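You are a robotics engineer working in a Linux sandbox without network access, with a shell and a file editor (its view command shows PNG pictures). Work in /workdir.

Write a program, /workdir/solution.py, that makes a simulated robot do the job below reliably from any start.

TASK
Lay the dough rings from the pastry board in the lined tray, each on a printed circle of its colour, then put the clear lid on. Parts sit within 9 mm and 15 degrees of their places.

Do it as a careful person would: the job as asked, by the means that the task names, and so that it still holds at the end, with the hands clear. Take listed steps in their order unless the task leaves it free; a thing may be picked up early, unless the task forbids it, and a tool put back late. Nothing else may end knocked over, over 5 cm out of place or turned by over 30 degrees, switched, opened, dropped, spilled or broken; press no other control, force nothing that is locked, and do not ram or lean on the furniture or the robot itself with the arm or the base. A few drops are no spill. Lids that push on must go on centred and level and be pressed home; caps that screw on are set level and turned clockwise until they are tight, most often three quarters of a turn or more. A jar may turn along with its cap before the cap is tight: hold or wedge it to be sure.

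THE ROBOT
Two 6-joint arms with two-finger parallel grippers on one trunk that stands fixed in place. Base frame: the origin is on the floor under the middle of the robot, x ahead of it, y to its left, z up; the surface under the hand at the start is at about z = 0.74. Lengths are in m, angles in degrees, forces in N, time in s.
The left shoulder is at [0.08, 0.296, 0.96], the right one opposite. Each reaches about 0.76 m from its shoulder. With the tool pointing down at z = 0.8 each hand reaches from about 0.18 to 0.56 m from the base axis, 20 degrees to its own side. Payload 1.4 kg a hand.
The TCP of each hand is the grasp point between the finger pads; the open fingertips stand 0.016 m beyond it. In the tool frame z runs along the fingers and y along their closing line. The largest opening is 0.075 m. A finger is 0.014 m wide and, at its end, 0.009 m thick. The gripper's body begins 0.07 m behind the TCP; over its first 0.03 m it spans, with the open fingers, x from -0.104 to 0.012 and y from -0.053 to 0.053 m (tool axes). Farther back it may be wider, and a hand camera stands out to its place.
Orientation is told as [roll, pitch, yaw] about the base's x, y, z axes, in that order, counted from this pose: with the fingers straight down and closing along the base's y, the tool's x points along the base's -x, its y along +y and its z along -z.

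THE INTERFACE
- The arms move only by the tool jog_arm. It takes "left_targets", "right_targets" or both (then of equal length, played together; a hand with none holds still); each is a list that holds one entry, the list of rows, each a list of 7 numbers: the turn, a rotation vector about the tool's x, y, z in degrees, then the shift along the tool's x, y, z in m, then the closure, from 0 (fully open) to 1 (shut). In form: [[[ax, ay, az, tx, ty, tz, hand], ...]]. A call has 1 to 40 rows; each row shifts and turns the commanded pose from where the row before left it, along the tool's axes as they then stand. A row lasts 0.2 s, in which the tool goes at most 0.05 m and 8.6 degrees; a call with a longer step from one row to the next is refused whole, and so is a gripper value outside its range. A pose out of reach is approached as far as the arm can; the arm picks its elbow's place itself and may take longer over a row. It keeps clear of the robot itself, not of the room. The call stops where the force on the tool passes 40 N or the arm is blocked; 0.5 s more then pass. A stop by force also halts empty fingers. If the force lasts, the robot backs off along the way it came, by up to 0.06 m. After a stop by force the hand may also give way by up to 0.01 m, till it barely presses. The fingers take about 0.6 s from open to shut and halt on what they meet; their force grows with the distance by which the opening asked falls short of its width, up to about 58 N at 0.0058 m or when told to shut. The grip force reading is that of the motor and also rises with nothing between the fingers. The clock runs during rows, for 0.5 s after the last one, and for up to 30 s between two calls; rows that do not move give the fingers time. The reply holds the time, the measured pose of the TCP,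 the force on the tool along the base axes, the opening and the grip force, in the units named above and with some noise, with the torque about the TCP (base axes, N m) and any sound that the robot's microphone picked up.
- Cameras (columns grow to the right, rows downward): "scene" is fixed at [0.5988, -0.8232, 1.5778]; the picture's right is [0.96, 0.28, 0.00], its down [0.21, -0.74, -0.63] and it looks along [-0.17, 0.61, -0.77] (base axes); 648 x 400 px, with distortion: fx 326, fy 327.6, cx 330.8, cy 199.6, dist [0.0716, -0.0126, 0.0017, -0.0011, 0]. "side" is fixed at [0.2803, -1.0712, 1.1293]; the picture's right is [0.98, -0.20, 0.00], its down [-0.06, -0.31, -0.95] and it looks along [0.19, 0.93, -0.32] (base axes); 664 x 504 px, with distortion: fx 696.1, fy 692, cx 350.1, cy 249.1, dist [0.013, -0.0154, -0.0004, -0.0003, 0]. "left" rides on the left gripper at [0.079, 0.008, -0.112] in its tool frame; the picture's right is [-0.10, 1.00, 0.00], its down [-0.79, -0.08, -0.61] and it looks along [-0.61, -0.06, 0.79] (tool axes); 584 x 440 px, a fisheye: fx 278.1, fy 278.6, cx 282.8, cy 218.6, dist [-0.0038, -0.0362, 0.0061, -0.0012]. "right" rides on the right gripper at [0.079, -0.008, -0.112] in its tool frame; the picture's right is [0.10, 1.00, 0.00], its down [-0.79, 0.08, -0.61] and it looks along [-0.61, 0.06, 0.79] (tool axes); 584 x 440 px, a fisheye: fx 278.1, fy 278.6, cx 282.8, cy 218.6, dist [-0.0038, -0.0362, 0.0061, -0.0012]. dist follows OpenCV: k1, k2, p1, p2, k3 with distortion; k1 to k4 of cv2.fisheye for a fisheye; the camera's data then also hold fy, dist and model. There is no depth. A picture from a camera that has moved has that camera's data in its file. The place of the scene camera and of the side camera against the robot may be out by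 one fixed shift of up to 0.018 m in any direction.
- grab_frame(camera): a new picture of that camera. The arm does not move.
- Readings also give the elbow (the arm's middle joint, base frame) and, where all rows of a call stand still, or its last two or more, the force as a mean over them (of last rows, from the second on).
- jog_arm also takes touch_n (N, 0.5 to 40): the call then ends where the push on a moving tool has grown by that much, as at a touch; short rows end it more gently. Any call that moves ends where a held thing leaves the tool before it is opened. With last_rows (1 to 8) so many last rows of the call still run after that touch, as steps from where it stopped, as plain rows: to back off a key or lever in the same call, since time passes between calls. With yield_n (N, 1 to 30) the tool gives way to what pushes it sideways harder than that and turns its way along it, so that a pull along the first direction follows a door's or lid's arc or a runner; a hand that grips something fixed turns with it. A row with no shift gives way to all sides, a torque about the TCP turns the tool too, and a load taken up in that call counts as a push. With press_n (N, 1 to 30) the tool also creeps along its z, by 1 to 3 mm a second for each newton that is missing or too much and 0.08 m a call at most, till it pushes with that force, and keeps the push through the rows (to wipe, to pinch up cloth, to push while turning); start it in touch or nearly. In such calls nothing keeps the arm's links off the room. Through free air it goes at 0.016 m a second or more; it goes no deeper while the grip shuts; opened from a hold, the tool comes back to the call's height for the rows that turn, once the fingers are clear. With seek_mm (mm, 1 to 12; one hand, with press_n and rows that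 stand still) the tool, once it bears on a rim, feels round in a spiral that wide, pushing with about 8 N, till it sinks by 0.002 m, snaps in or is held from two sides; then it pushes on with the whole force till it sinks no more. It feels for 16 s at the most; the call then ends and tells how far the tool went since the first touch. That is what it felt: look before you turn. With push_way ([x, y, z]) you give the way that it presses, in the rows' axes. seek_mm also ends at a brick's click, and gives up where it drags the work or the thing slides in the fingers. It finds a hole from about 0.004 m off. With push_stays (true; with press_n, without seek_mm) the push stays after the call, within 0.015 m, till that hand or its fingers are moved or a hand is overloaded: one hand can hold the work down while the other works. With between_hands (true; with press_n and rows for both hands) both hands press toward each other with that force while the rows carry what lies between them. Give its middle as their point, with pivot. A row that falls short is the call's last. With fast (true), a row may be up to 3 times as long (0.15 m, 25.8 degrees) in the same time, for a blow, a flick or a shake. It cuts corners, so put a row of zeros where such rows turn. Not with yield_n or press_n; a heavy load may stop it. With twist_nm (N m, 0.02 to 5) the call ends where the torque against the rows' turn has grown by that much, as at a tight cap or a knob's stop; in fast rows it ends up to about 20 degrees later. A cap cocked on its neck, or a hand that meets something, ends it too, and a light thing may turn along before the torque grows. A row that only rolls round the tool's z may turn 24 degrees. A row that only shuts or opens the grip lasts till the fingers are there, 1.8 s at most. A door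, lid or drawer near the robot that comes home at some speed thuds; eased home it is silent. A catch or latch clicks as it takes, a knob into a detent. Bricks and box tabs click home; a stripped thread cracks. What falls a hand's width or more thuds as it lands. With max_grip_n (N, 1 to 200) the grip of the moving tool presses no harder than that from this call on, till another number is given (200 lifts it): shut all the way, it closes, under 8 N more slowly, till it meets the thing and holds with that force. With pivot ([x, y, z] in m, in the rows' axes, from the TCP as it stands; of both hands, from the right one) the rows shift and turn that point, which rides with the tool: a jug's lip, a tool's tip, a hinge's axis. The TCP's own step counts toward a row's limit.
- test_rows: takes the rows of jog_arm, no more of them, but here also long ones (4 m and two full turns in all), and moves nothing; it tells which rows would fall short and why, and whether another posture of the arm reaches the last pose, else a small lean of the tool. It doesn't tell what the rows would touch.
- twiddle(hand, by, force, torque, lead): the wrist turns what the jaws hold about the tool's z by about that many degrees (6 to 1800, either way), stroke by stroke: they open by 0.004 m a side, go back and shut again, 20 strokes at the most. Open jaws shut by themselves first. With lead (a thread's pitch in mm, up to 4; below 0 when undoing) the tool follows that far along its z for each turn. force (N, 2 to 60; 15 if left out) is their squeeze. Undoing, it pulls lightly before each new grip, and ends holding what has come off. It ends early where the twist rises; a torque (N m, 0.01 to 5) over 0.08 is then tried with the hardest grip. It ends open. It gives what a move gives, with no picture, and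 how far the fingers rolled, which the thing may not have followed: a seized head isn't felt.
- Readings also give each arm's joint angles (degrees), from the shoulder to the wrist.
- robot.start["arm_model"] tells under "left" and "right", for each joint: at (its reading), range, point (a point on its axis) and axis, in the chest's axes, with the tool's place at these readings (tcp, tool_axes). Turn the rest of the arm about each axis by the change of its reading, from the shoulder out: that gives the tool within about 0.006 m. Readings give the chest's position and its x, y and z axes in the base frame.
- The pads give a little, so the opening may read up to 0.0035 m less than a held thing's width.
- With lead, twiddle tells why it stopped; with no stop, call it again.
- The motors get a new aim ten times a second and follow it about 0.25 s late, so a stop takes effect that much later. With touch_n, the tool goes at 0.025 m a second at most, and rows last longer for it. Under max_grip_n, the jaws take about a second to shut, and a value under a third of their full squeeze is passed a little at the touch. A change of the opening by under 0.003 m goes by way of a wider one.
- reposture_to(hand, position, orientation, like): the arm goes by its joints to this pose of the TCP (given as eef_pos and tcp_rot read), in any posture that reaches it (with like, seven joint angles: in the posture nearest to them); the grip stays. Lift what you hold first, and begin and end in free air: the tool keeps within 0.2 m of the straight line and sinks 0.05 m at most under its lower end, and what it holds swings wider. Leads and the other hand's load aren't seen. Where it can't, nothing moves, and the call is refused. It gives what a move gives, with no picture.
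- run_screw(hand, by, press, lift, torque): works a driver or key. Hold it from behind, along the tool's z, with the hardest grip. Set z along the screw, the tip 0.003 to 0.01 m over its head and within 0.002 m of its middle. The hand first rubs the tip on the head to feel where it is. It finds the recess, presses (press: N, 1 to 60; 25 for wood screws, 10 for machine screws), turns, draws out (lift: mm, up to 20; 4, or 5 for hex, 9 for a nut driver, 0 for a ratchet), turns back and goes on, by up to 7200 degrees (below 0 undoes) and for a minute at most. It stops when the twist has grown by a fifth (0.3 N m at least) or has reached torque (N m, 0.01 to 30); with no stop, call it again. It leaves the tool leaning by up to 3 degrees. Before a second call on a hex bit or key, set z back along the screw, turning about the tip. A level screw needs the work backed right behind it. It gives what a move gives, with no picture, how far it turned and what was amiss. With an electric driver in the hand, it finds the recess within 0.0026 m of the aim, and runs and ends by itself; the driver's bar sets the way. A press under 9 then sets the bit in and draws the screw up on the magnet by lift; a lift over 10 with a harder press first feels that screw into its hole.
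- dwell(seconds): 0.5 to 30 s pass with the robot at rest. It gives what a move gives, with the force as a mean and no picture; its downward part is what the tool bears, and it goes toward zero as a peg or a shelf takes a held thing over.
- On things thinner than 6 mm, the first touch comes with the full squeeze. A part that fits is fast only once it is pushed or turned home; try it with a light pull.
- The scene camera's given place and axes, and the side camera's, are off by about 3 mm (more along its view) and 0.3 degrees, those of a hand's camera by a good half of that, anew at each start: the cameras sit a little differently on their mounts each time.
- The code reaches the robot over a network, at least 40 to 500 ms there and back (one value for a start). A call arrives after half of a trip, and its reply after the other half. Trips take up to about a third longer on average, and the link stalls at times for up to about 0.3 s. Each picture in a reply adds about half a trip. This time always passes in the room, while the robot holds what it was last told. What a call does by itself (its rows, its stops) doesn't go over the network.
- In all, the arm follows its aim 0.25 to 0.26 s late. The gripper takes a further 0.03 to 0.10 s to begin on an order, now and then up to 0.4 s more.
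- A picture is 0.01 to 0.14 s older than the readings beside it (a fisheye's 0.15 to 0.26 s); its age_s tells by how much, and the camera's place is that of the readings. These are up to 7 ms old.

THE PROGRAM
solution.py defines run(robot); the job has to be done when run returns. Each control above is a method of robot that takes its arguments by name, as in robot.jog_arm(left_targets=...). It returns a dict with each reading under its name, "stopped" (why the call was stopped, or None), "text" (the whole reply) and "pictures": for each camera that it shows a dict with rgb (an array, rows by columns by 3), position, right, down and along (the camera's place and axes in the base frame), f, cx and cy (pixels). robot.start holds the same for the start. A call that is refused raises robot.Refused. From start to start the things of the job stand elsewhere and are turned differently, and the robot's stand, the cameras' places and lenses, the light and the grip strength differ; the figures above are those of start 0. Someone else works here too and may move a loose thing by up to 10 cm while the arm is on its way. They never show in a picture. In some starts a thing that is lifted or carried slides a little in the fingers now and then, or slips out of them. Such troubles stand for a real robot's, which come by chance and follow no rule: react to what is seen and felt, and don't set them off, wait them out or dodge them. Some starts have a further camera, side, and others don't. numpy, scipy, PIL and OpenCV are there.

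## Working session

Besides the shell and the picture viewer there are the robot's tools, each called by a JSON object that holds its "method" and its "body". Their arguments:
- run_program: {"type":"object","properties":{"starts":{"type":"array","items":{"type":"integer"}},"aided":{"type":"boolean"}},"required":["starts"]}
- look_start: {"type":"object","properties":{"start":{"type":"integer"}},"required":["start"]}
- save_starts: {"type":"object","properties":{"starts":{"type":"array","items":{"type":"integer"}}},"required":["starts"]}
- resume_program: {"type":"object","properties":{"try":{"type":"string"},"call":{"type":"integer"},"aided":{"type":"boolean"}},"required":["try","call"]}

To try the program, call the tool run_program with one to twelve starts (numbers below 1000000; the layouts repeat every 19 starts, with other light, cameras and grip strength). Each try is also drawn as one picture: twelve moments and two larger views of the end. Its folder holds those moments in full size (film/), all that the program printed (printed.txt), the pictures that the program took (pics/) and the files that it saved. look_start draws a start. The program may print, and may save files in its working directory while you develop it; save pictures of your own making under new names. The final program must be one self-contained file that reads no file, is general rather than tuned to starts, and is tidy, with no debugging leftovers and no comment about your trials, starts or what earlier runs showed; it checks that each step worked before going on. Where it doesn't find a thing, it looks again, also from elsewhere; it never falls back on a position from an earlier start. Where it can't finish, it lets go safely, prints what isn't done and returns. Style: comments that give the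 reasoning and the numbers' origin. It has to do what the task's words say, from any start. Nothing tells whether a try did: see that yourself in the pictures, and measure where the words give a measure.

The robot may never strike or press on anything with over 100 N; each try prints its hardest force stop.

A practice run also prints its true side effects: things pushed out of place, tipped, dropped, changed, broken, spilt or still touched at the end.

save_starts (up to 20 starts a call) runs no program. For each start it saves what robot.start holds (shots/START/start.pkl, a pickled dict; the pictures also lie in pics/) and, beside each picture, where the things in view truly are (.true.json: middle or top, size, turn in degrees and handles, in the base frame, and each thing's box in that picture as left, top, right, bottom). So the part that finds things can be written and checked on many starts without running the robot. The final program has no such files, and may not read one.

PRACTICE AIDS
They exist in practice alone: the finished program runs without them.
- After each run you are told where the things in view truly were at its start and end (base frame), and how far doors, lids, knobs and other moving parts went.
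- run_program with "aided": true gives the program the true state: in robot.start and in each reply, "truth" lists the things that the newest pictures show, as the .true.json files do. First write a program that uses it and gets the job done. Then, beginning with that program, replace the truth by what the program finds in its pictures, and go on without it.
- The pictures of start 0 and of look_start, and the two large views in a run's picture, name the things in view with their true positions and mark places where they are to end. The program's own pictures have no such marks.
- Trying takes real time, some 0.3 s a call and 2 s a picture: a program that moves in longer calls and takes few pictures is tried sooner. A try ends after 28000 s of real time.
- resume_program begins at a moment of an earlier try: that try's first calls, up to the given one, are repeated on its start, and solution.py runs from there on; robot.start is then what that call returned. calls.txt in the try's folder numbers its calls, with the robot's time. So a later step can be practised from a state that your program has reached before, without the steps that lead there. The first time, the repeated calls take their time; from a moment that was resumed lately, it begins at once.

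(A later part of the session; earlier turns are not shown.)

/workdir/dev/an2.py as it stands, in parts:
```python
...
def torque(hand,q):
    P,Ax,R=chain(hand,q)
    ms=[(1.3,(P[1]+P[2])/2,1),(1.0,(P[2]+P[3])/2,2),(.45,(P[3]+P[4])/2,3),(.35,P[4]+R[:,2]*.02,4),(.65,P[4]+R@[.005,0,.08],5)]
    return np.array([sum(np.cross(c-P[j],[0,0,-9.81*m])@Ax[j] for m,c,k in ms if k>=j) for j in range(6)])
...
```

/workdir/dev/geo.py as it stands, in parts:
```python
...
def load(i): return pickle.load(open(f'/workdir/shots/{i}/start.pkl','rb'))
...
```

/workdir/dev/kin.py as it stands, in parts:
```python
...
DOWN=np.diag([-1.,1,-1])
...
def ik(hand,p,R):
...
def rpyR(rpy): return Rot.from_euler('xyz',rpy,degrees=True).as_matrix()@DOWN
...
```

```bash
cd /workdir; cat dev/geo.py dev/det0.py dev/an1.py dev/an2.py; cat dev/e3.py
```

```text
import numpy as np, cv2, pickle, json, glob
from scipy.spatial.transform import Rotation as Rot
def load(i): return pickle.load(open(f'/workdir/shots/{i}/start.pkl','rb'))
def truth(i):
    th={}
    for f in glob.glob(f'/workdir/shots/{i}/pics/*.true.json'):
        for t in json.load(open(f))['things']: th[(t['name'],tuple(t['centre']))]=t
    return list(th.values())
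def loadpic(path):
    p=json.load(open(path.replace('.png','.json')))
    p={k:(np.array(v) if isinstance(v,list) else v) for k,v in p.items()}
    p['rgb']=cv2.imread(path)[...,::-1].copy(); return p
class Cam:
    def __init__(s,p):
        s.rgb=p['rgb']; s.p=np.array(p['position'],float)
        R=np.stack([p['right'],p['down'],p['along']],1); u,_,v=np.linalg.svd(R); s.R=u@v
        s.f=np.array([p['f'],p.get('fy',p['f'])]); s.c=np.array([p['cx'],p['cy']]); s.d=np.array(p['dist'],float); s.fish=p['model']=='fisheye'
    def proj(s,P):
        return s.projc((np.asarray(P,float)-s.p)@s.R)
    def projc(s,q):
        x,y,z=q[...,0],q[...,1],q[...,2]
        if s.fish:
            r=np.hypot(x,y)+1e-12; t=np.arctan2(r,z); t2=t*t; k=s.d
            g=t*(1+t2*(k[0]+t2*(k[1]+t2*(k[2]+t2*k[3]))))/r
            u,v=x*g,y*g
        else:
            z=np.maximum(z,1e-3); x=x/z;y=y/z; r2=np.minimum(x*x+y*y,3); k1,k2,p1,p2,k3=s.d
            g=1+r2*(k1+r2*(k2+r2*k3))
            u=x*g+2*p1*x*y+p2*(r2+2*x*x); v=y*g+p1*(r2+2*y*y)+2*p2*x*y
        return np.stack([u,v],-1)*s.f+s.c
    def top(s,x0,x1,y0,y1,z,res):
        X,Y=np.meshgrid(np.arange(x0,x1,res),np.arange(y1,y0,-res))
        uv=s.proj(np.stack([X,Y,X*0+z],-1)).astype(np.float32)
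        return cv2.remap(s.rgb,uv[...,0],uv[...,1],cv2.INTER_CUBIC)
import sys; sys.path.insert(0,'/workdir/dev')
from geo import *; from kin import *
from scipy.optimize import least_squares
def balance(rgb):
    px=rgb[::3,::3].reshape(-1,3).astype(float); px=px[(px.min(1)>60)&(px.max(1)<235)]
    c=np.log(px[:,[0,2]]/px[:,[1]]); m=np.median(c,0)
    for r in (.15,.1,.06,.06): m=np.median(c[np.linalg.norm(c-m,axis=1)<r],0)
    return m
def ramp(x,a,b): return np.clip((x-a)/(b-a),0,1)
def masks(rgb,wb):
    f=cv2.GaussianBlur(rgb.astype(np.float32),(0,0),0.6)+2
    a=np.log(f[...,0]/f[...,1])-wb[0]; b=np.log(f[...,2]/f[...,1])-wb[1]; g=f[...,1]
    ref=np.median(g[g>60])
    cocoa=ramp(a,.19,.29)*ramp(b,-.5,-.42)*ramp(g,12,24)
    pandan=ramp(a,-.02,-.13)*ramp(b,-.2,-.4)*ramp(g,12,30)
    plain=ramp(a,.15,.07)*ramp(a,-.1,-.03)*ramp(b,-.06,-.17)*ramp(b,-.42,-.32)*ramp(g/ref,.45,.75)
    return np.dstack([plain,cocoa,pandan]).astype(np.float32),a,b,g
if __name__=='__main__':
    ims=[]
    for run,ids in (('005_start0',(0,3,6,38)),('005_start3',(1,2,37,40))):
        L=pickle.load(open(f'/workdir/runs/{run}/log.pkl','rb'))
        pics=[l for l in L['log'] if l['kind']=='pic']
        for i in ids:
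            l=pics[i]; rgb=l['r']['pictures'][l['cam']]['rgb']; m,a,b,g=masks(rgb,balance(rgb))
            ims.append(np.vstack([rgb[:300],(m[:300]*255).astype(np.uint8)]))
    for i in (26,28,25,18):
        rgb=load(i)['pictures']['right']['rgb']; m,a,b,g=masks(rgb,balance(rgb))
        ims.append(np.vstack([rgb[:300],(m[:300]*255).astype(np.uint8)]))
    cv2.imwrite('/workdir/view/a.png',np.vstack([np.hstack(ims[i:i+4]) for i in range(0,12,4)])[...,::-1])
import sys; sys.path.insert(0,'/workdir/dev')
from det0 import *
np.set_printoptions(precision=2,suppress=True,linewidth=200)
def samp(c,img,P):
    uv=c.proj(P).astype(np.float32); return cv2.remap(img,uv[...,0],uv[...,1],cv2.INTER_LINEAR),uv
A=np.arange(48)*2*np.pi/48; U=np.stack([np.cos(A),np.sin(A),0*A],1)
def fitcirc(e,ok,shape):
    w=ok*1.; M=np.c_[U[:,:2],np.ones(48)]; y=e-shape
    for it in range(8):
        if w.sum()<12: return None
        x=np.linalg.lstsq(M*w[:,None],y*w,rcond=None)[0]; r=y-M@x; w=ok/(1+(r/.0008)**2)
    return x,(ok&(abs(r)<.0015)).mean()
def ring(c,m,dark,P):
    P=np.array(P,float)
    # coarse
    g=np.arange(-.06,.06,.0015); X,Y=np.meshgrid(g,g); im,_=samp(c,m,P+np.stack([X,Y,0*X],-1))
    k=np.hypot(*np.mgrid[-22:23,-22:23])*.0015; K=((k<.024)&(k>.01))*1.; K/=K.sum(); K2=((k>.028)&(k<.033))*1.; K-=K2/K2.sum()
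    S=cv2.filter2D(im,-1,K); S[np.hypot(X,Y)>.03]=0; i=np.unravel_index(S.argmax(),S.shape)
    if S[i]<.5: return None
    P=P+[X[i],Y[i],0]
    for it in range(3):
        v=P-c.p; t=np.hypot(*v[:2])/-v[2]; d=v[:2]/np.hypot(*v[:2]); shape=.017+np.sqrt(.0083**2+(.0075*t*(U[:,:2]@d))**2)
        s=np.arange(-.007,.0071,.0004); pts=P+U[:,None]*(shape[:,None]+s)[...,None]
        pr,uv=samp(c,m,pts); dk,_=samp(c,dark,pts)
        gr=cv2.GaussianBlur(-np.gradient(pr,axis=1),(9,1),1.5); j=gr.argmax(1); ok=(pr[:,:8].mean(1)>.4)&(pr[:,-6:].mean(1)<.3)&(dk.min(1)>.5)
        f=fitcirc(shape+s[j],ok,shape)
        if f is None: return None
        P=P+[*f[0][:2],0]
    if f[1]<.6: return None
    return c.proj(P),f[0][2]
def circ(c,ink,dark,P):
    P=np.array(P,float)
    g=np.arange(-.06,.06,.001); X,Y=np.meshgrid(g,g); im,_=samp(c,ink,P+np.stack([X,Y,0*X],-1))
    im=np.clip(cv2.morphologyEx(im,cv2.MORPH_BLACKHAT,np.ones((11,11))),0,.3)
    k=np.hypot(*np.mgrid[-33:34,-33:34])*.001; K=(abs(k-.0265)<.002)*1.; K/=K.sum(); K2=((k>.008)&(k<.021))*1.; K-=K2/K2.sum()
    S=cv2.filter2D(im,-1,K); S[np.hypot(X,Y)>.025]=0; i=np.unravel_index(S.argmax(),S.shape)
    if S[i]<.08: return None
    P=P+[X[i],Y[i],0]
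    for it in range(3):
        s=np.arange(-.004,.0041,.0002); pts=P+U[:,None]*(.0265+s)[None,:,None]
        pr,uv=samp(c,ink,pts); dk,_=samp(c,dark,pts)
        pr=cv2.GaussianBlur(pr,(21,1),4); j=pr.argmin(1); ok=(pr[:,0]-pr.min(1)>.08)&(pr[:,-1]-pr.min(1)>.04)&(dk.min(1)>.5)
        f=fitcirc(.0265+s[j],ok,.0265)
        if f is None: return None
        P=P+[*f[0][:2],0]
    if f[1]<.6: return None
    return c.proj(P),f[0][2]
def collect(run):
    L=pickle.load(open(f'/workdir/runs/{run}/log.pkl','rb')); out=[]
    for l in L['log']:
        if l['kind']!='pic' or l['cam']!=l['hand']: continue
        c=Cam(l['r']['pictures'][l['cam']]); c0=(c.p.copy(),c.R.copy()); m,a,b,g=masks(c.rgb,balance(c.rgb))
        gm=np.zeros(g.shape,np.uint8); cv2.fillPoly(gm,[np.array([[0,440],[90,300],[200,165],[228,165],[228,300],[338,300],[338,165],[368,165],[480,300],[584,440]])],1)
        dark=((gm==0)&(c.rgb.max(2)>12)).astype(np.float32); ink=np.log(c.rgb[...,2].astype(np.float32)+10)
        th=L['start']['truth']; tr=[t for t in th if 'tray' in t['name']][0]; Rt=rz((tr['yaw']+90)*D)
        for it in range(3):
            F=[]
            for k,t in enumerate(th):
                if 'ring' in t['name']:
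                    v=np.array(t['centre'])-c.p
                    if np.hypot(*v[:2])>-2.2*v[2]: continue
                    r=ring(c,m[...,['plai','coco','pand'].index(t['name'][:4])].copy(),dark,t['centre'])
                    if r: F.append((('r',k),np.array(t['centre']),*r))
            for i in range(5):
                for j in range(3):
                    P=np.array([*tr['centre'][:2],.743])+Rt@[(i-2)*.059,(j-1)*.064,0]; v=P-c.p
                    if np.hypot(*v[:2])>-1.8*v[2]: continue
                    r=circ(c,ink,dark,P)
                    if r: F.append((('c',i,j),P,*r))
            if len(F)<2: break
            P=np.array([f[1] for f in F]); uv=np.array([f[2] for f in F])
            def res(x):
                c.p=c0[0]+x[:3]; c.R=Rot.from_rotvec(x[3:]).as_matrix()@c0[1]
                return np.r_[(c.proj(P)-uv).ravel(),x[:3]/.01,x[3:]/.05]
            s=least_squares(res,np.zeros(6),loss='soft_l1'); res(s.x)
        out.append(dict(hand=l['hand'],F=F,c0=c0,cam=c,p=l['p'],R=l['R'],cp=l['cp'],cR=l['cR'],force=l['F'],last=l['last'],x=s.x if len(F)>1 else None))
        c.rgb=None
    return out,th
if __name__=='__main__':
  for run in sys.argv[1:]:
    out,th=collect(run); pickle.dump((out,th),open(f'/workdir/dev/{run}.pkl','wb'))
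    for o in out:
        if len(o['F'])>=7: print(o['hand'],len(o['F']),o['x'][:3]*1000,o['x'][3:]/D,np.array([np.median([f[3] for f in o['F'] if f[0][0]==k]or[0])*1000 for k in 'rc']))
import sys; sys.path.insert(0,'/workdir/dev')
from det0 import *
np.set_printoptions(precision=2,suppress=True,linewidth=220)
J=[0,1,3,4,5,6]
def chain(hand,q):
    s=1 if hand=='right' else -1; q=np.asarray(q)*D
    R=rz(s*q[0]); o=np.array([0.06,-0.3*s,0.96]); p1=o+R@[SH,0,0]; ay=R[:,1]
    p2=p1+R@ry(q[1])@[0,0,L1]; p3=p2+R@ry(q[1]+q[3]-BEND)@[0,0,L2]
    R=R@ry(q[1]+q[3]+q[4]); p4=p3+R@[0,0,L3]; ax=s*R[:,0]
    R=R@rx(s*(q[5]-np.pi/2))@rz(s*q[6])
    return np.array([o,p1,p2,p3,p4,p4]),np.array([[0,0,s],ay,ay,ay,ax,s*R[:,2]]),R
def torque(hand,q):
    P,Ax,R=chain(hand,q)
    ms=[(1.3,(P[1]+P[2])/2,1),(1.0,(P[2]+P[3])/2,2),(.45,(P[3]+P[4])/2,3),(.35,P[4]+R[:,2]*.02,4),(.65,P[4]+R@[.005,0,.08],5)]
    return np.array([sum(np.cross(c-P[j],[0,0,-9.81*m])@Ax[j] for m,c,k in ms if k>=j) for j in range(6)])
def prep(run,hand):
    out,th=pickle.load(open(f'/workdir/dev/{run}.pkl','rb')); O=[o for o in out if o['hand']==hand and len(o['F'])>=2]
    for o in O:
        o['q']=ik(hand,o['p'],o['R'])[0]; o['e']=(ik(hand,o['cp'],o['cR'])[0]-o['q'])[J]; o['tau']=torque(hand,o['q']); o['fk']=fk(hand,o['q'])
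    return O,th
def pose(hand,o,dq,mt):
    q=o['q'].copy(); q[J]+=dq; p,R=fk(hand,q); p0,R0=o['fk']
    return p+R@(R0.T@(o['c0'][0]-p0)+mt[:3]*.001),R@Rot.from_rotvec(mt[3:]*D).as_matrix()@R0.T@o['c0'][1]
def fit(run,hand,feats,free=None,verbose=True):
    O,th=prep(run,hand); nf=len(feats); n=len(O)
    tr=np.array([t for t in th if 'tray' in t['name']][0]['centre'])
    def res(x,parts=False):
        W=x[:6*nf].reshape(nf,6); mt=x[6*nf:6*nf+6]; T=x[6*nf+6:6*nf+12]; r=[]; base=x[6*nf+12:6*nf+15]
        for i,o in enumerate(O):
            dq=sum(W[k]*f(o) for k,f in enumerate(feats))
            if free is not None: dq=dq+x[6*nf+15+6*i:][:6]*free
            c=o['cam']; c.p,c.R=pose(hand,o,dq,mt); c.p=c.p+base*.001
            P=np.array([f[1] if f[0][0]=='r' else f[1]+T[:3]*.001+np.cross([0,0,T[3]*D],f[1]-tr)+[(f[0][1]-2)*T[4]*.001,(f[0][2]-1)*T[5]*.001,0] for f in o['F']])
            r.append((c.proj(P)-[f[2] for f in o['F']]).ravel())
        r=np.concatenate(r)
        if parts: return r
        return np.r_[r/.5,x[:6*nf]/2,mt[:3]/1.5,mt[3:]/.3,T/1,base/20,x[6*nf+15:]]
    x=np.zeros(6*nf+15+(6*n if free is not None else 0))
    for it in range(5):
        r=res(x); Jm=np.array([(res(x+d*.01)-r)/.01 for d in np.eye(len(x))]).T if it<2 else Jm
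        w=np.ones(len(r)); m=len(res(x,True)); w[:m]=1/np.sqrt(1+(r[:m]/(6 if it>0 else 100))**2)
        x=x-np.linalg.lstsq(Jm*w[:,None],r*w,rcond=None)[0]
    r=res(x,True)
    if verbose:
        print(run,hand,'rms',r.std().round(2),'mad',(np.median(abs(r))*1.48).round(2)); print(x[:6*nf].reshape(nf,6),'mount',x[6*nf:6*nf+6],'tray',x[6*nf+6:6*nf+15])
    return x,O
one=lambda o:1; tau=lambda o:o['tau']; sg=lambda o:np.clip(o['e']/.2,-1,1); st=lambda o:np.tanh(o['tau']/.05)
if __name__=='__main__':
  for run in ('005_start0','005_start3'):
    for hand in ('right','left'):
        fit(run,hand,[one]); fit(run,hand,[one,tau]); fit(run,hand,[one,tau,sg]); fit(run,hand,[one,tau,sg,st])
def run(robot):
    np.set_printoptions(suppress=True,linewidth=200)
    R_,L_=Arm(robot,'right'),Arm(robot,'left')
    try:
        R_.go([([0.35,-0.3,1.0],ori(0,0))])
        R_.go([([0.31,-0.68,0.99],ori(-11,0))],still=2); R_.pic('side'); R_.pic()
        R_.grip=1; R_.go([(R_.cp,R_.cR)],still=2); R_.pic('side'); R_.pic()
        R_.go([([0.35,-0.70,0.99],ori(-101,0))],still=2); R_.pic('side')
        R_.grip=0.3; R_.go([(R_.cp,R_.cR)],still=2); R_.pic('side'); R_.pic()
        R_.grip=0; R_.go([(R_.cp,R_.cR)],still=2); R_.pic('side')
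        R_.go([([0.4,-0.3,0.96],ori(0,0))])
        L_.go([([0.3,0.3,0.96],ori(0,0))]);L_.go([([0.32,0.3,0.82],ori(0,0))])
        for y in (0.3,0.12):
          for yaw,tilt in ((0,0),(0,-15),(0,-30),(60,0),(90,0),(-60,0),(-90,0),(0,20)):
            for x in (0.16,0.18,.2,.22,.24,.26):
                rows,_,_=L_.rows([([0.32,y,0.82],ori(yaw,tilt)),([x,y,0.82],ori(yaw,tilt)),([x,y,0.755],ori(yaw,tilt))],step=1,turn=200)
                r=robot.test_rows(left_targets=[rows]); print(y,yaw,tilt,x,r['text'][:170])
                if 'short' not in r['text'] or 'none' in r['text']: break
        print(robot.reposture_to(hand='left',position=[0.3,0.3,0.96],orientation=[0,0,0])['text'])
    finally: dump(robot)
```

View /workdir/start0/pics/000_scene.png

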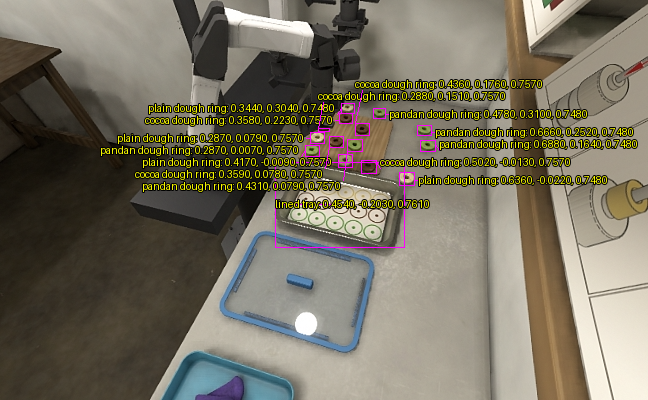

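```bash
cd /workdir; cat > dev/v1.py <<'E'
import sys; sys.path.insert(0,'/workdir/dev')
from det0 import *
L=pickle.load(open('/workdir/runs/005_start0/log.pkl','rb'))
pics=[l for l in L['log'] if l['kind']=='pic']
for i,l in enumerate(pics): print(i,l['cam'],l['tag'],l['p'].round(3),Rot.from_matrix(l['R']@DOWN).as_euler('xyz',degrees=True).round(0))
ids=[int(a) for a in sys.argv[1:]]
ims=[pics[i]['r']['pictures'][pics[i]['cam']]['rgb'] for i in ids]
cv2.imwrite('/workdir/view/a.png',np.vstack([np.hstack(ims[i:i+3]) for i in range(0,len(ims),3)])[...,::-1])
print(L['start'].keys()); print(L['start']['truth'][:3])
E
python3 dev/v1.py 0 1 3 6 38 40
```

```text
0 right  [0.464 0.026 0.844] [  1. -28.   7.]
1 right  [ 0.442 -0.012  0.871] [ -1. -17.  -9.]
2 right  [ 0.527 -0.108  0.857] [ -1. -23.  -1.]
3 right  [ 0.454 -0.239  0.866] [ -1.  -6. -10.]
4 right  [ 0.528 -0.196  0.876] [  0. -28.  33.]
5 right  [ 0.472 -0.241  0.897] [  0. -23.  12.]
6 right  [ 0.466 -0.112  0.923] [ 0. -5. 31.]
7 right  [ 0.515 -0.022  0.858] [  1. -25.  -3.]
8 right  [0.36  0.001 0.927] [ -0. -26.  20.]
9 right  [ 0.404 -0.282  0.904] [ -1. -22.  21.]
10 right  [ 0.4   -0.215  0.903] [  0. -23.  34.]
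11 right  [ 0.37  -0.125  0.939] [  1. -13.  20.]
12 right  [ 0.342 -0.065  0.936] [  0. -23.  42.]
13 right  [ 0.505 -0.201  0.926] [ 0. -7. 26.]
14 right  [ 0.348 -0.012  0.836] [ -0. -10.  12.]
15 right  [ 0.438 -0.25   0.896] [ -0. -11.  17.]
16 right  [ 0.503 -0.143  0.938] [ -0. -20.  28.]
17 right  [ 0.421 -0.107  0.838] [ -1. -28.  -0.]
18 right  [ 0.404 -0.258  0.849] [ -0. -23.  15.]
19 right  [ 0.365 -0.16   0.868] [ -0. -19.  10.]
20 right  [ 0.427 -0.249  0.851] [-0. -9. -6.]
21 right  [ 0.414 -0.094  0.932] [ -0. -21.  32.]
22 right  [ 0.356 -0.119  0.854] [ 1. -5. 17.]
23 right  [ 0.538 -0.183  0.926] [  1. -16. -14.]
24 right  [ 0.586 -0.15   0.866] [  1. -26. -15.]
25 right  [ 0.52  -0.219  0.856] [ 0. -5. 25.]
26 right  [0.433 0.038 0.905] [  0. -21.  23.]
27 right  [ 0.42  -0.151  0.937] [-0. -6. 40.]
28 right  [ 0.464 -0.275  0.877] [ -0. -27. -10.]
29 right  [ 0.528 -0.138  0.852] [  1. -28. -19.]
30 right  [0.413 0.044 0.852] [ -0. -25.  28.]
31 right  [ 0.543 -0.073  0.875] [  1. -23. -16.]
32 right  [ 0.452 -0.158  0.872] [-1. -3. -7.]
33 right  [ 0.48  -0.158  0.914] [  0. -16.  30.]
34 right  [ 0.521 -0.086  0.861] [  0. -23.  -2.]
35 right  [0.355 0.034 0.881] [ -1. -22.  26.]
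36 left  [0.352 0.279 0.844] [  0. -16. -23.]
37 left  [0.359 0.111 0.878] [ -1. -29.  11.]
38 left  [0.533 0.168 0.933] [  1. -29. -36.]
39 left  [0.336 0.04  0.831] [ -0. -18. -37.]
40 left  [0.38  0.01  0.837] [ -1. -23. -13.]
41 left  [0.438 0.252 0.863] [ 0. -2. 17.]
42 left  [ 0.319 -0.067  0.949] [ -1. -23. -36.]
43 left  [0.339 0.05  0.858] [ -0. -25. -25.]
44 left  [0.323 0.269 0.895] [  0.  -3. -26.]
45 left  [0.538 0.212 0.943] [ -0. -21.   6.]
46 left  [ 0.348 -0.089  0.831] [ -0. -28. -19.]
47 left  [0.388 0.115 0.886] [  0. -15. -18.]
48 left  [0.464 0.286 0.881] [  0. -24. -27.]
49 left  [0.413 0.12  0.902] [ -1.  -8. -20.]
50 left  [0.32  0.155 0.822] [  0.  -1. -39.]
51 left  [0.381 0.125 0.924] [ -0.  -8. -28.]
52 left  [0.536 0.194 0.84 ] [ -0. -23.  13.]
53 left  [0.36  0.15  0.842] [  0.  -7. -13.]
54 left  [0.455 0.089 0.896] [-1. -7.  2.]
55 left  [0.383 0.262 0.882] [  0.  -8. -22.]
56 left  [0.445 0.049 0.907] [  1. -16. -45.]
57 left  [0.412 0.165 0.839] [ 0. -9. -9.]
58 left  [0.407 0.276 0.922] [  0. -29. -20.]
59 left  [0.443 0.051 0.906] [ -0.  -8. -41.]
dict_keys(['stopped', 'text', 'time_s', 'left_eef_pos', 'left_tcp_rot', 'left_force', 'left_moment', 'left_opening', 'left_grip_force', 'left_joint angles', 'left_elbow', 'right_eef_pos', 'right_tcp_rot', 'right_force', 'right_moment', 'right_opening', 'right_grip_force', 'right_joint angles', 'right_elbow', 'chest position', 'chest axes', 'truth', 'pictures', 'arm_model'])
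[{'name': 'lined tray', 'centre': [0.454, -0.203, 0.761], 'size': [0.257, 0.358, 0.042], 'yaw': -90.0, 'tilt': 0, 'foot_top_z': [0.74, 0.782]}, {'name': 'plain dough ring', 'centre': [0.267, 0.255, 0.757], 'size': [0.051, 0.052, 0.016], 'yaw': -88.0, 'tilt': 0, 'foot_top_z': [0.749, 0.765]}, {'name': 'plain dough ring', 'centre': [0.417, -0.009, 0.757], 'size': [0.051, 0.052, 0.016], 'yaw': 1.0, 'tilt': 0, 'foot_top_z': [0.749, 0.765]}]
```

View /workdir/view/a.png

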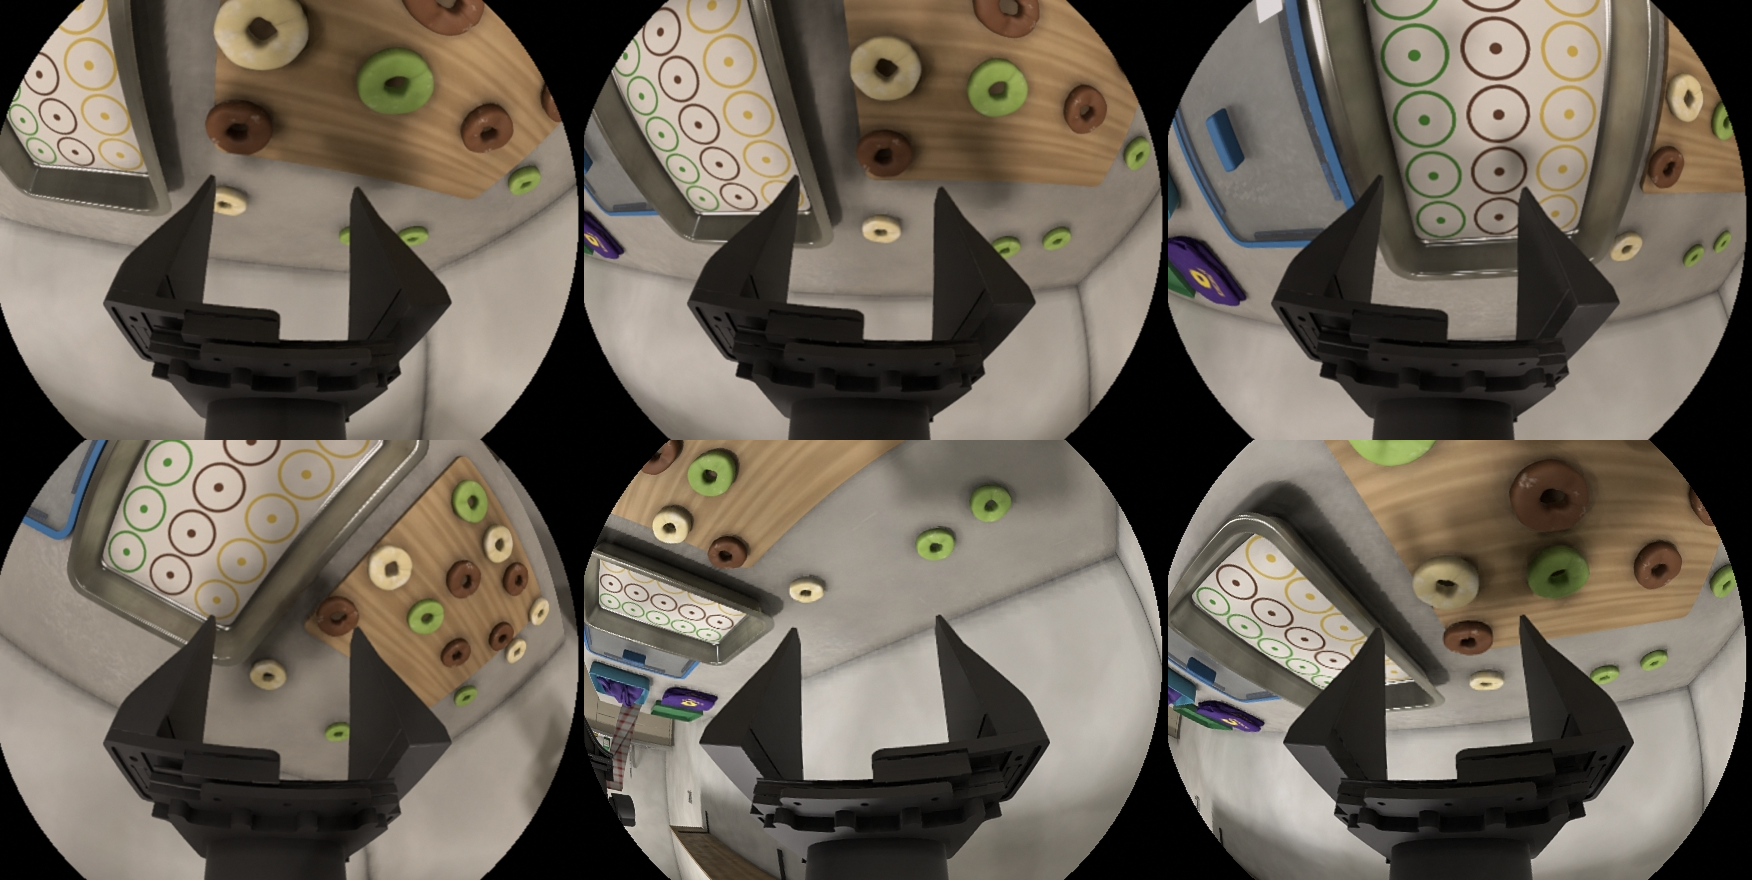

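```bash
cd /workdir; cat dev/e2.py | head -60; cat > dev/an5.py <<'E'
import sys; sys.path.insert(0,'/workdir/dev')
from an2 import *
for run in ('005_start0','005_start3','006_start0'):
  L=pickle.load(open(f'/workdir/runs/{run}/log.pkl','rb'))
  for hand in ('right','left'):
    G=[l for l in L['log'] if l['kind']=='go' and l['hand']==hand]
    if len(G)<5: continue
    Q=np.array([ik(hand,np.array(l['r'][hand+'_eef_pos']),rpyR(l['r'][hand+'_tcp_rot']))[0] for l in G]); C=np.array([ik(hand,l['cp'],l['cR'])[0] for l in G])
    T=np.array([torque(hand,q) for q in Q]); Q=Q[:,J]; C=C[:,J]
    E=(C-Q)[1:]; dQ=np.diff(Q,axis=0); T=T[1:]
    print(run,hand,len(G))
    for j in range(6):
        s=''
        for sg_ in (1,-1):
          for lo,hi in ((.3,4),(4,200)):
            k=(dQ[:,j]*sg_>lo)&(dQ[:,j]*sg_<hi)&(E[:,j]*sg_>0)
            if k.sum()<3: s+=' |'+' '*26; continue
            A=np.c_[np.ones(k.sum()),T[k,j]-T[:,j].mean()]; x=np.linalg.lstsq(A,E[k,j],rcond=None)[0] if j in(1,2,3) else np.r_[E[k,j].mean(),0]
            s+=' | n%3d %5.2f %5.2f sd %.2f '%(k.sum(),*x,(E[k,j]-A@x).std())
        print(j,'tau %.1f+-%.1f'%(T[:,j].mean(),T[:,j].std()),s)
E
python3 dev/an5.py; python3 - <<'E'
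import pickle
L=pickle.load(open('/workdir/runs/005_start0/log.pkl','rb'))
p=L['start']['pictures']['right']; print({k:v for k,v in p.items() if k!='rgb'})
print(L['log'][3]['r']['text'] if 'text' in L['log'][3]['r'] else '')
print([l['r']['text'] for l in L['log'] if l['kind']=='go'][3])
E
```

```text
def run(robot):
    np.set_printoptions(suppress=True,linewidth=200)
    R_,L_=Arm(robot,'right'),Arm(robot,'left')
    def jm(a,q,n=1,still=1,tag=''):
        q0=ik(a.hand,a.cp,a.cR)[0]
        a.go([fk(a.hand,q0+(q-q0)*(i+1)/n) for i in range(n)],still=still,tag=tag)
    try:
        for p,Q in (([0.42,-0.2,0.86],ori(0,0)),([0.66,-0.2,0.86],ori(10,35))):
            R_.go([(p,Q)],still=1); q=ik('right',R_.cp,R_.cR)[0]; m=np.array([1,1,0,-1,1,1,1.])
            for d,n in [(-2,2),(-1,1),(1,1),(.5,1),(.5,1),(.5,1),(.5,1),(.25,1),(.25,1),(.25,1),(1,1),(1,4),(2,1),(-3,3),(-.5,1),(-.25,1),(-2,8),(0,1),(3,1),(3,6),(-6,2)]:
                q=q+m*d; jm(R_,q,n,tag=f'j {d} {n}')
            robot.dwell(seconds=2); R_.go([(R_.cp,R_.cR)],tag='after dwell')
        R_.go([([0.4,-0.3,0.96],ori(0,0))])
        L_.go([([0.56,0.12,0.82],ori(-15,15))],still=1); L_.pic()
        L_.go([([0.56,0.12,0.78],ori(-15,15))],still=1,step=.01); L_.pic()
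        r=L_.go([([0.56,0.12,0.73],ori(-15,15))],step=.004,touch_n=4,tag='touch'); print(r['text']); L_.pic(); L_.pic('side')
        r=robot.jog_arm(left_targets=[[[0,0,0,0,0,0,0]]*3]); print(r['text'])
        r=robot.jog_arm(left_targets=[[[0,0,0,0,0,-.02,0]]*3]); print(r['text'])
        r=robot.jog_arm(left_targets=[[[0,0,0,0,0,0,.3]]]); print(r['text'])
        r=robot.jog_arm(left_targets=[[[0,0,0,0,0,0,.6]]]); print(r['time_s'],r['left_opening']); L_.pic()
        r=robot.jog_arm(left_targets=[[[0,0,0,0,0,0,1]]],max_grip_n=8); print(r['time_s'],r['left_opening'],r['left_grip_force']); L_.pic()
    finally: dump(robot)
005_start0 right 39
0 tau 0.0+-0.0  | n  3  0.27  0.00 sd 0.15  | n 13  0.23  0.00 sd 0.16  |                           | n 12 -0.17  0.00 sd 0.14 
1 tau 9.2+-1.8  |                           | n 12  1.29 -0.08 sd 0.30  | n  3 -0.98 -0.14 sd 0.02  | n 13 -1.51 -0.15 sd 0.28 
2 tau 5.0+-0.2  | n  3  0.28  1.87 sd 0.24  | n 12  0.75  0.77 sd 0.36  |                           | n 13 -1.01 -0.77 sd 0.30 
3 tau 0.4+-0.2  | n  4  0.61  0.54 sd 0.19  | n 15  0.75  0.92 sd 0.29  |                           | n 12 -0.48 -1.21 sd 0.27 
4 tau -0.0+-0.1  |                           | n 14  0.57  0.00 sd 0.14  | n  9 -0.44  0.00 sd 0.12  | n 10 -0.58  0.00 sd 0.13 
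5 tau -0.0+-0.0  |                           | n 14  0.68  0.00 sd 0.14  | n  4 -0.65  0.00 sd 0.12  | n 16 -0.65  0.00 sd 0.21 
005_start0 left 25
0 tau 0.0+-0.0  |                           | n  7  0.18  0.00 sd 0.14  |                           | n  9 -0.19  0.00 sd 0.11 
1 tau 8.4+-1.6  |                           | n 10  0.96  0.14 sd 0.21  |                           | n  9 -1.30 -0.33 sd 0.42 
2 tau 4.9+-0.3  |                           | n  7  0.42 -0.05 sd 0.18  |                           | n 12 -0.89 -0.50 sd 0.45 
3 tau 0.3+-0.2  |                           | n 11  0.74  0.49 sd 0.34  |                           | n  9 -0.33  0.19 sd 0.24 
4 tau -0.0+-0.1  |                           | n 10  0.61  0.00 sd 0.19  |                           | n  9 -0.61  0.00 sd 0.10 
5 tau -0.0+-0.0  |                           | n 11  0.61  0.00 sd 0.15  |                           | n 10 -0.68  0.00 sd 0.22 
005_start3 right 39
0 tau 0.0+-0.0  |                           | n 11  0.15  0.00 sd 0.10  | n  4 -0.41  0.00 sd 0.05  | n 10 -0.14  0.00 sd 0.12 
1 tau 9.4+-1.6  | n  6  1.16  0.02 sd 0.10  | n 12  1.12  0.15 sd 0.21  |                           | n 11 -1.15  0.05 sd 0.34 
2 tau 5.0+-0.2  |                           | n 12  0.58  0.27 sd 0.32  | n  4 -0.87 -0.90 sd 0.32  | n 13 -1.09 -1.03 sd 0.41 
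3 tau 0.4+-0.2  | n  4  0.54  0.26 sd 0.22  | n 14  0.71  0.68 sd 0.27  |                           | n 11 -0.66 -0.29 sd 0.25 
4 tau -0.0+-0.0  | n  5  0.78  0.00 sd 0.16  | n 13  0.86  0.00 sd 0.16  | n  6 -0.64  0.00 sd 0.09  | n 11 -0.64  0.00 sd 0.18 
5 tau -0.0+-0.0  |                           | n 18  0.52  0.00 sd 0.16  |                           | n 16 -0.54  0.00 sd 0.22 
005_start3 left 25
0 tau 0.0+-0.0  |                           | n  9  0.09  0.00 sd 0.06  |                           | n  7 -0.17  0.00 sd 0.12 
1 tau 9.7+-1.5  |                           | n 10  1.11  0.15 sd 0.24  |                           | n  9 -1.23 -0.01 sd 0.36 
2 tau 5.0+-0.3  |                           | n  9  0.79  0.64 sd 0.20  | n  3 -1.02 -1.25 sd 0.08  | n 11 -1.06 -0.39 sd 0.34 
3 tau 0.4+-0.2  |                           | n  9  0.77 -0.05 sd 0.22  |                           | n 12 -0.70 -0.23 sd 0.18 
4 tau -0.0+-0.0  | n  5  0.61  0.00 sd 0.12  | n  6  0.74  0.00 sd 0.14  | n  6 -0.59  0.00 sd 0.14  | n  5 -0.63  0.00 sd 0.16 
5 tau 0.0+-0.0  |                           | n 12  0.45  0.00 sd 0.13  |                           | n 10 -0.73  0.00 sd 0.12 
006_start0 right 47
0 tau 0.0+-0.0  | n 21  0.34  0.00 sd 0.11  |                           | n 11 -0.34  0.00 sd 0.07  | n  3 -0.16  0.00 sd 0.18 
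1 tau 11.0+-1.8  | n 11  1.31  0.02 sd 0.12  |                           | n  7 -1.83 -0.17 sd 0.14  |                          
2 tau 5.1+-0.5  | n  9  0.77  0.37 sd 0.21  | n  3  0.94 -0.07 sd 0.20  | n 14 -0.86  0.42 sd 0.26  |                          
3 tau 0.4+-0.4  | n 18  0.63  0.04 sd 0.22  |                           | n 11 -0.65 -0.56 sd 0.33  | n  3 -0.61 -0.17 sd 0.24 
4 tau 0.0+-0.0  | n 20  0.39  0.00 sd 0.15  |                           | n 11 -0.64  0.00 sd 0.12  |                          
5 tau 0.0+-0.0  | n 19  0.50  0.00 sd 0.12  |                           | n 11 -0.49  0.00 sd 0.14  | n  3 -0.53  0.00 sd 0.06 
{'position': array([ 0.2399, -0.1022,  1.0717]), 'right': array([-1.115e-01,  9.938e-01,  3.000e-04]), 'down': array([0.7864, 0.0881, 0.6114]), 'along': array([ 0.6076,  0.0684, -0.7913]), 'f': 278.1, 'cx': 282.8, 'cy': 218.6, 'fy': 278.6, 'dist': array([-0.0038, -0.0362,  0.0061, -0.0012]), 'model': 'fisheye', 'age_s': 0.19}
time_s: 5.9
left_eef_pos: [0.2988, 0.3514, 0.9798]
left_tcp_rot: [0.6, 0.8, 0.2]
left_force: [3.6, 0.3, 1.8]
left_mean force: [4.48, 0.32, 2.08]
left_moment: [0.06, 0.04, 0.06]
left_opening: 0.075
left_grip_force: 0.0
left_joint angles: [-9.9, 3.9, 0.0, 100.7, 76.0, 90.7, -9.7]
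left_elbow: [0.1003, 0.3056, 1.2234]
right_eef_pos: [0.4638, 0.0261, 0.8435]
right_tcp_rot: [0.7, -27.7, 7.1]
right_force: [-5.1, -5.3, 0.0]
right_mean force: [-5.51, -5.53, -0.08]
right_moment: [0.06, 0.08, -0.01]
right_opening: 0.0748
right_grip_force: 0.2
right_joint angles: [41.1, 46.5, 0.0, 71.7, 37.9, 104.5, 30.7]
right_elbow: [0.2158, -0.1612, 1.1436]
right joints allow a turn about the tool's z of: [90.0, -150.0]
chest position: [-0.0, 0.0, 0.9599]
chest axes: [[1.0, 0.0, 0.0], [0.0, 1.0, 0.0], [0.0, 0.0, 1.0]]
time_s: 5.9
left_eef_pos: [0.2988, 0.3514, 0.9798]
left_tcp_rot: [0.6, 0.8, 0.2]
left_force: [3.6, 0.3, 1.8]
left_mean force: [4.48, 0.32, 2.08]
left_moment: [0.06, 0.04, 0.06]
left_opening: 0.075
left_grip_force: 0.0
left_joint angles: [-9.9, 3.9, 0.0, 100.7, 76.0, 90.7, -9.7]
left_elbow: [0.1003, 0.3056, 1.2234]
right_eef_pos: [0.4638, 0.0261, 0.8435]
right_tcp_rot: [0.7, -27.7, 7.1]
right_force: [-5.1, -5.3, 0.0]
right_mean force: [-5.51, -5.53, -0.08]
right_moment: [0.06, 0.08, -0.01]
right_opening: 0.0748
right_grip_force: 0.2
right_joint angles: [41.1, 46.5, 0.0, 71.7, 37.9, 104.5, 30.7]
right_elbow: [0.2158, -0.1612, 1.1436]
right joints allow a turn about the tool's z of: [90.0, -150.0]
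chest position: [-0.0, 0.0, 0.9599]
chest axes: [[1.0, 0.0, 0.0], [0.0, 1.0, 0.0], [0.0, 0.0, 1.0]]
```

```bash
cd /workdir; time python3 dev/an2.py 2>&1 | tail -64 | grep -A5 -E "rms" | awk 'NR<=70'
```

```text
005_start0 right rms 0.93 mad 0.92
[[-0.12  0.21  0.71  1.28 -0.61  1.26]] mount [ 3.97  1.03 -1.54  0.26 -0.57 -0.04] tray [ 1.81 -1.05 -4.17 -0.02 -0.02  0.67 13.9  -4.84 -0.74]
005_start0 right rms 0.91 mad 0.85
[[-0.1  -1.36  1.16  1.19 -0.57  1.26]
 [ 0.    0.07  0.04  0.37  0.43  0.04]] mount [ 3.57  0.91  1.55  0.26 -0.47 -0.01] tray [ 1.47 -0.39 -3.76 -0.03 -0.18  0.42 14.73 -3.61 -1.18]
005_start0 right rms 0.67 mad 0.57
[[ 0.05 -1.36  0.71  1.74 -0.41  1.37]
 [ 0.    0.08  0.06  0.23  1.13  0.21]
 [-0.16 -0.06 -0.01 -0.03 -0.08 -0.04]] mount [ 2.11  0.34  0.81  0.16 -0.63  0.02] tray [ 1.09 -0.3  -3.16 -0.04 -0.38  0.21 13.6  -3.82 -3.81]
005_start0 right rms 0.67 mad 0.55
[[ 0.07 -0.68  0.35  1.68 -0.39  1.37]
 [ 0.    0.08  0.06  0.19  0.44  0.09]
 [-0.16 -0.06 -0.01 -0.03 -0.08 -0.04]
 [ 0.   -0.68  0.35  0.09  0.07  1.82]] mount [ 2.07  0.27  0.69  0.15 -0.66  0.03] tray [ 1.09 -0.27 -3.12 -0.04 -0.38  0.2  13.7  -3.74 -3.93]
005_start0 left rms 0.95 mad 0.87
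[[-0.04 -0.1   0.75 -2.5  -0.71 -0.31]] mount [ 0.89 -1.04 -2.82 -0.19 -0.2  -0.02] tray [-0.63 -1.5   1.58  0.07 -0.56  0.75 -3.74  2.07 -1.24]
005_start0 left rms 0.92 mad 0.81
[[-0.02 -1.5   1.79 -2.34 -0.65 -0.32]
 [ 0.    0.07 -0.15  0.65  1.71  0.05]] mount [ 0.35 -0.75  0.73 -0.16 -0.14 -0.04] tray [-0.87 -1.02  2.06  0.06 -0.65  0.66 -3.39  1.46 -1.53]
005_start0 left rms 0.73 mad 0.63
[[ 0.01 -2.51  2.21 -1.62 -0.61 -0.25]
 [ 0.    0.11 -0.23  0.6   1.88  0.01]
 [-0.1   0.   -0.03 -0.08 -0.15 -0.14]] mount [-0.29 -0.26  0.15 -0.17 -0.25 -0.03] tray [-1.13 -0.86  2.45 -0.08 -0.65  0.89 -2.21  0.59 -6.33]
005_start0 left rms 0.72 mad 0.62
[[-0.02 -1.22  1.17 -1.84 -0.64 -0.26]
 [ 0.    0.1  -0.25  0.65  3.11  0.01]
 [-0.12  0.   -0.03 -0.08 -0.15 -0.14]
 [ 0.   -1.22  1.17  0.09 -0.16  0.15]] mount [-0.16 -0.37  0.78 -0.19 -0.18 -0.02] tray [-1.03 -0.88  2.37 -0.07 -0.62  0.89 -2.47  0.68 -5.3 ]
005_start3 right rms 1.14 mad 1.04
[[0.53 0.57 0.68 3.23 0.89 1.86]] mount [ 3.81  2.33 -1.96  0.26 -0.64 -0.1 ] tray [ 2.83 -0.84 -2.39  0.33 -0.16  0.44 23.35 -6.85 -2.06]
005_start3 right rms 1.13 mad 1.03
[[ 0.5  -0.27  1.03  3.17  0.85  1.88]
 [-0.    0.04 -0.02  0.84  2.66  0.43]] mount [ 4.48  2.53  5.64  0.33 -0.79 -0.12] tray [ 2.57 -0.62 -2.18  0.31 -0.24  0.35 23.58 -6.25  3.17]
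005_start3 right rms 0.88 mad 0.58
[[ 0.57 -1.13  1.38  3.49  0.89  1.87]
 [ 0.    0.09 -0.07  0.66  1.27 -0.03]
 [-0.17 -0.1  -0.02 -0.05 -0.11 -0.08]] mount [ 2.75  1.44  5.03  0.26 -0.61 -0.08] tray [ 2.5  -0.31 -2.06  0.3  -0.34  0.22 23.27 -5.42 -0.51]
005_start3 right rms 0.86 mad 0.56
[[ 0.64 -0.55  0.64  3.58  0.97  1.94]
 [-0.    0.09 -0.06  0.6  -2.65 -0.03]
 [-0.17 -0.1  -0.02 -0.05 -0.09 -0.08]
 [-0.   -0.55  0.64 -0.02  0.32 -0.53]] mount [ 2.74  1.05  4.45  0.2  -0.66 -0.07] tray [ 2.35 -0.22 -1.77  0.3  -0.41  0.16 23.53 -5.24 -1.07]
005_start3 left rms 0.93 mad 0.91
[[ 0.61 -0.1   0.91 -1.46  1.92  0.1 ]] mount [ 4.19  1.27 -4.    0.03 -0.37 -0.12] tray [ 0.36  0.27  0.48 -0.   -0.69  0.47  1.03 -3.98 -0.78]
005_start3 left rms 0.93 mad 0.87
[[ 0.63 -0.92  1.51 -1.54  1.91  0.12]
 [ 0.    0.04 -0.06  0.38  0.45  0.17]] mount [ 3.99  1.35 -1.52 -0.   -0.29 -0.13] tray [ 0.25  0.63  0.74  0.02 -0.76  0.42  1.28 -4.17 -0.13]
005_start3 left rms 0.63 mad 0.55
[[ 0.55 -1.64  1.62 -1.03  1.9   0.07]
 [-0.    0.08 -0.12  0.25  0.7  -0.01]
 [-0.16 -0.07 -0.05 -0.09 -0.12 -0.14]] mount [ 2.71  1.03 -2.1   0.1  -0.35 -0.09] tray [ 0.55  0.19  0.67  0.1  -0.44  0.57  0.58 -3.82 -3.93]
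005_start3 left rms 0.63 mad 0.54
[[ 0.56 -0.83  0.77 -1.15  1.89  0.08]
 [ 0.    0.08 -0.1   0.2   0.06 -0.01]
 [-0.16 -0.07 -0.05 -0.09 -0.12 -0.14]
 [-0.   -0.83  0.77  0.14  0.06 -0.13]] mount [ 2.61  1.06 -2.05  0.08 -0.35 -0.09] tray [ 0.59  0.18  0.64  0.1  -0.43  0.56  0.51 -3.8  -3.91]
real	0m20.380s
user	0m25.501s
sys	0m0.094s
```

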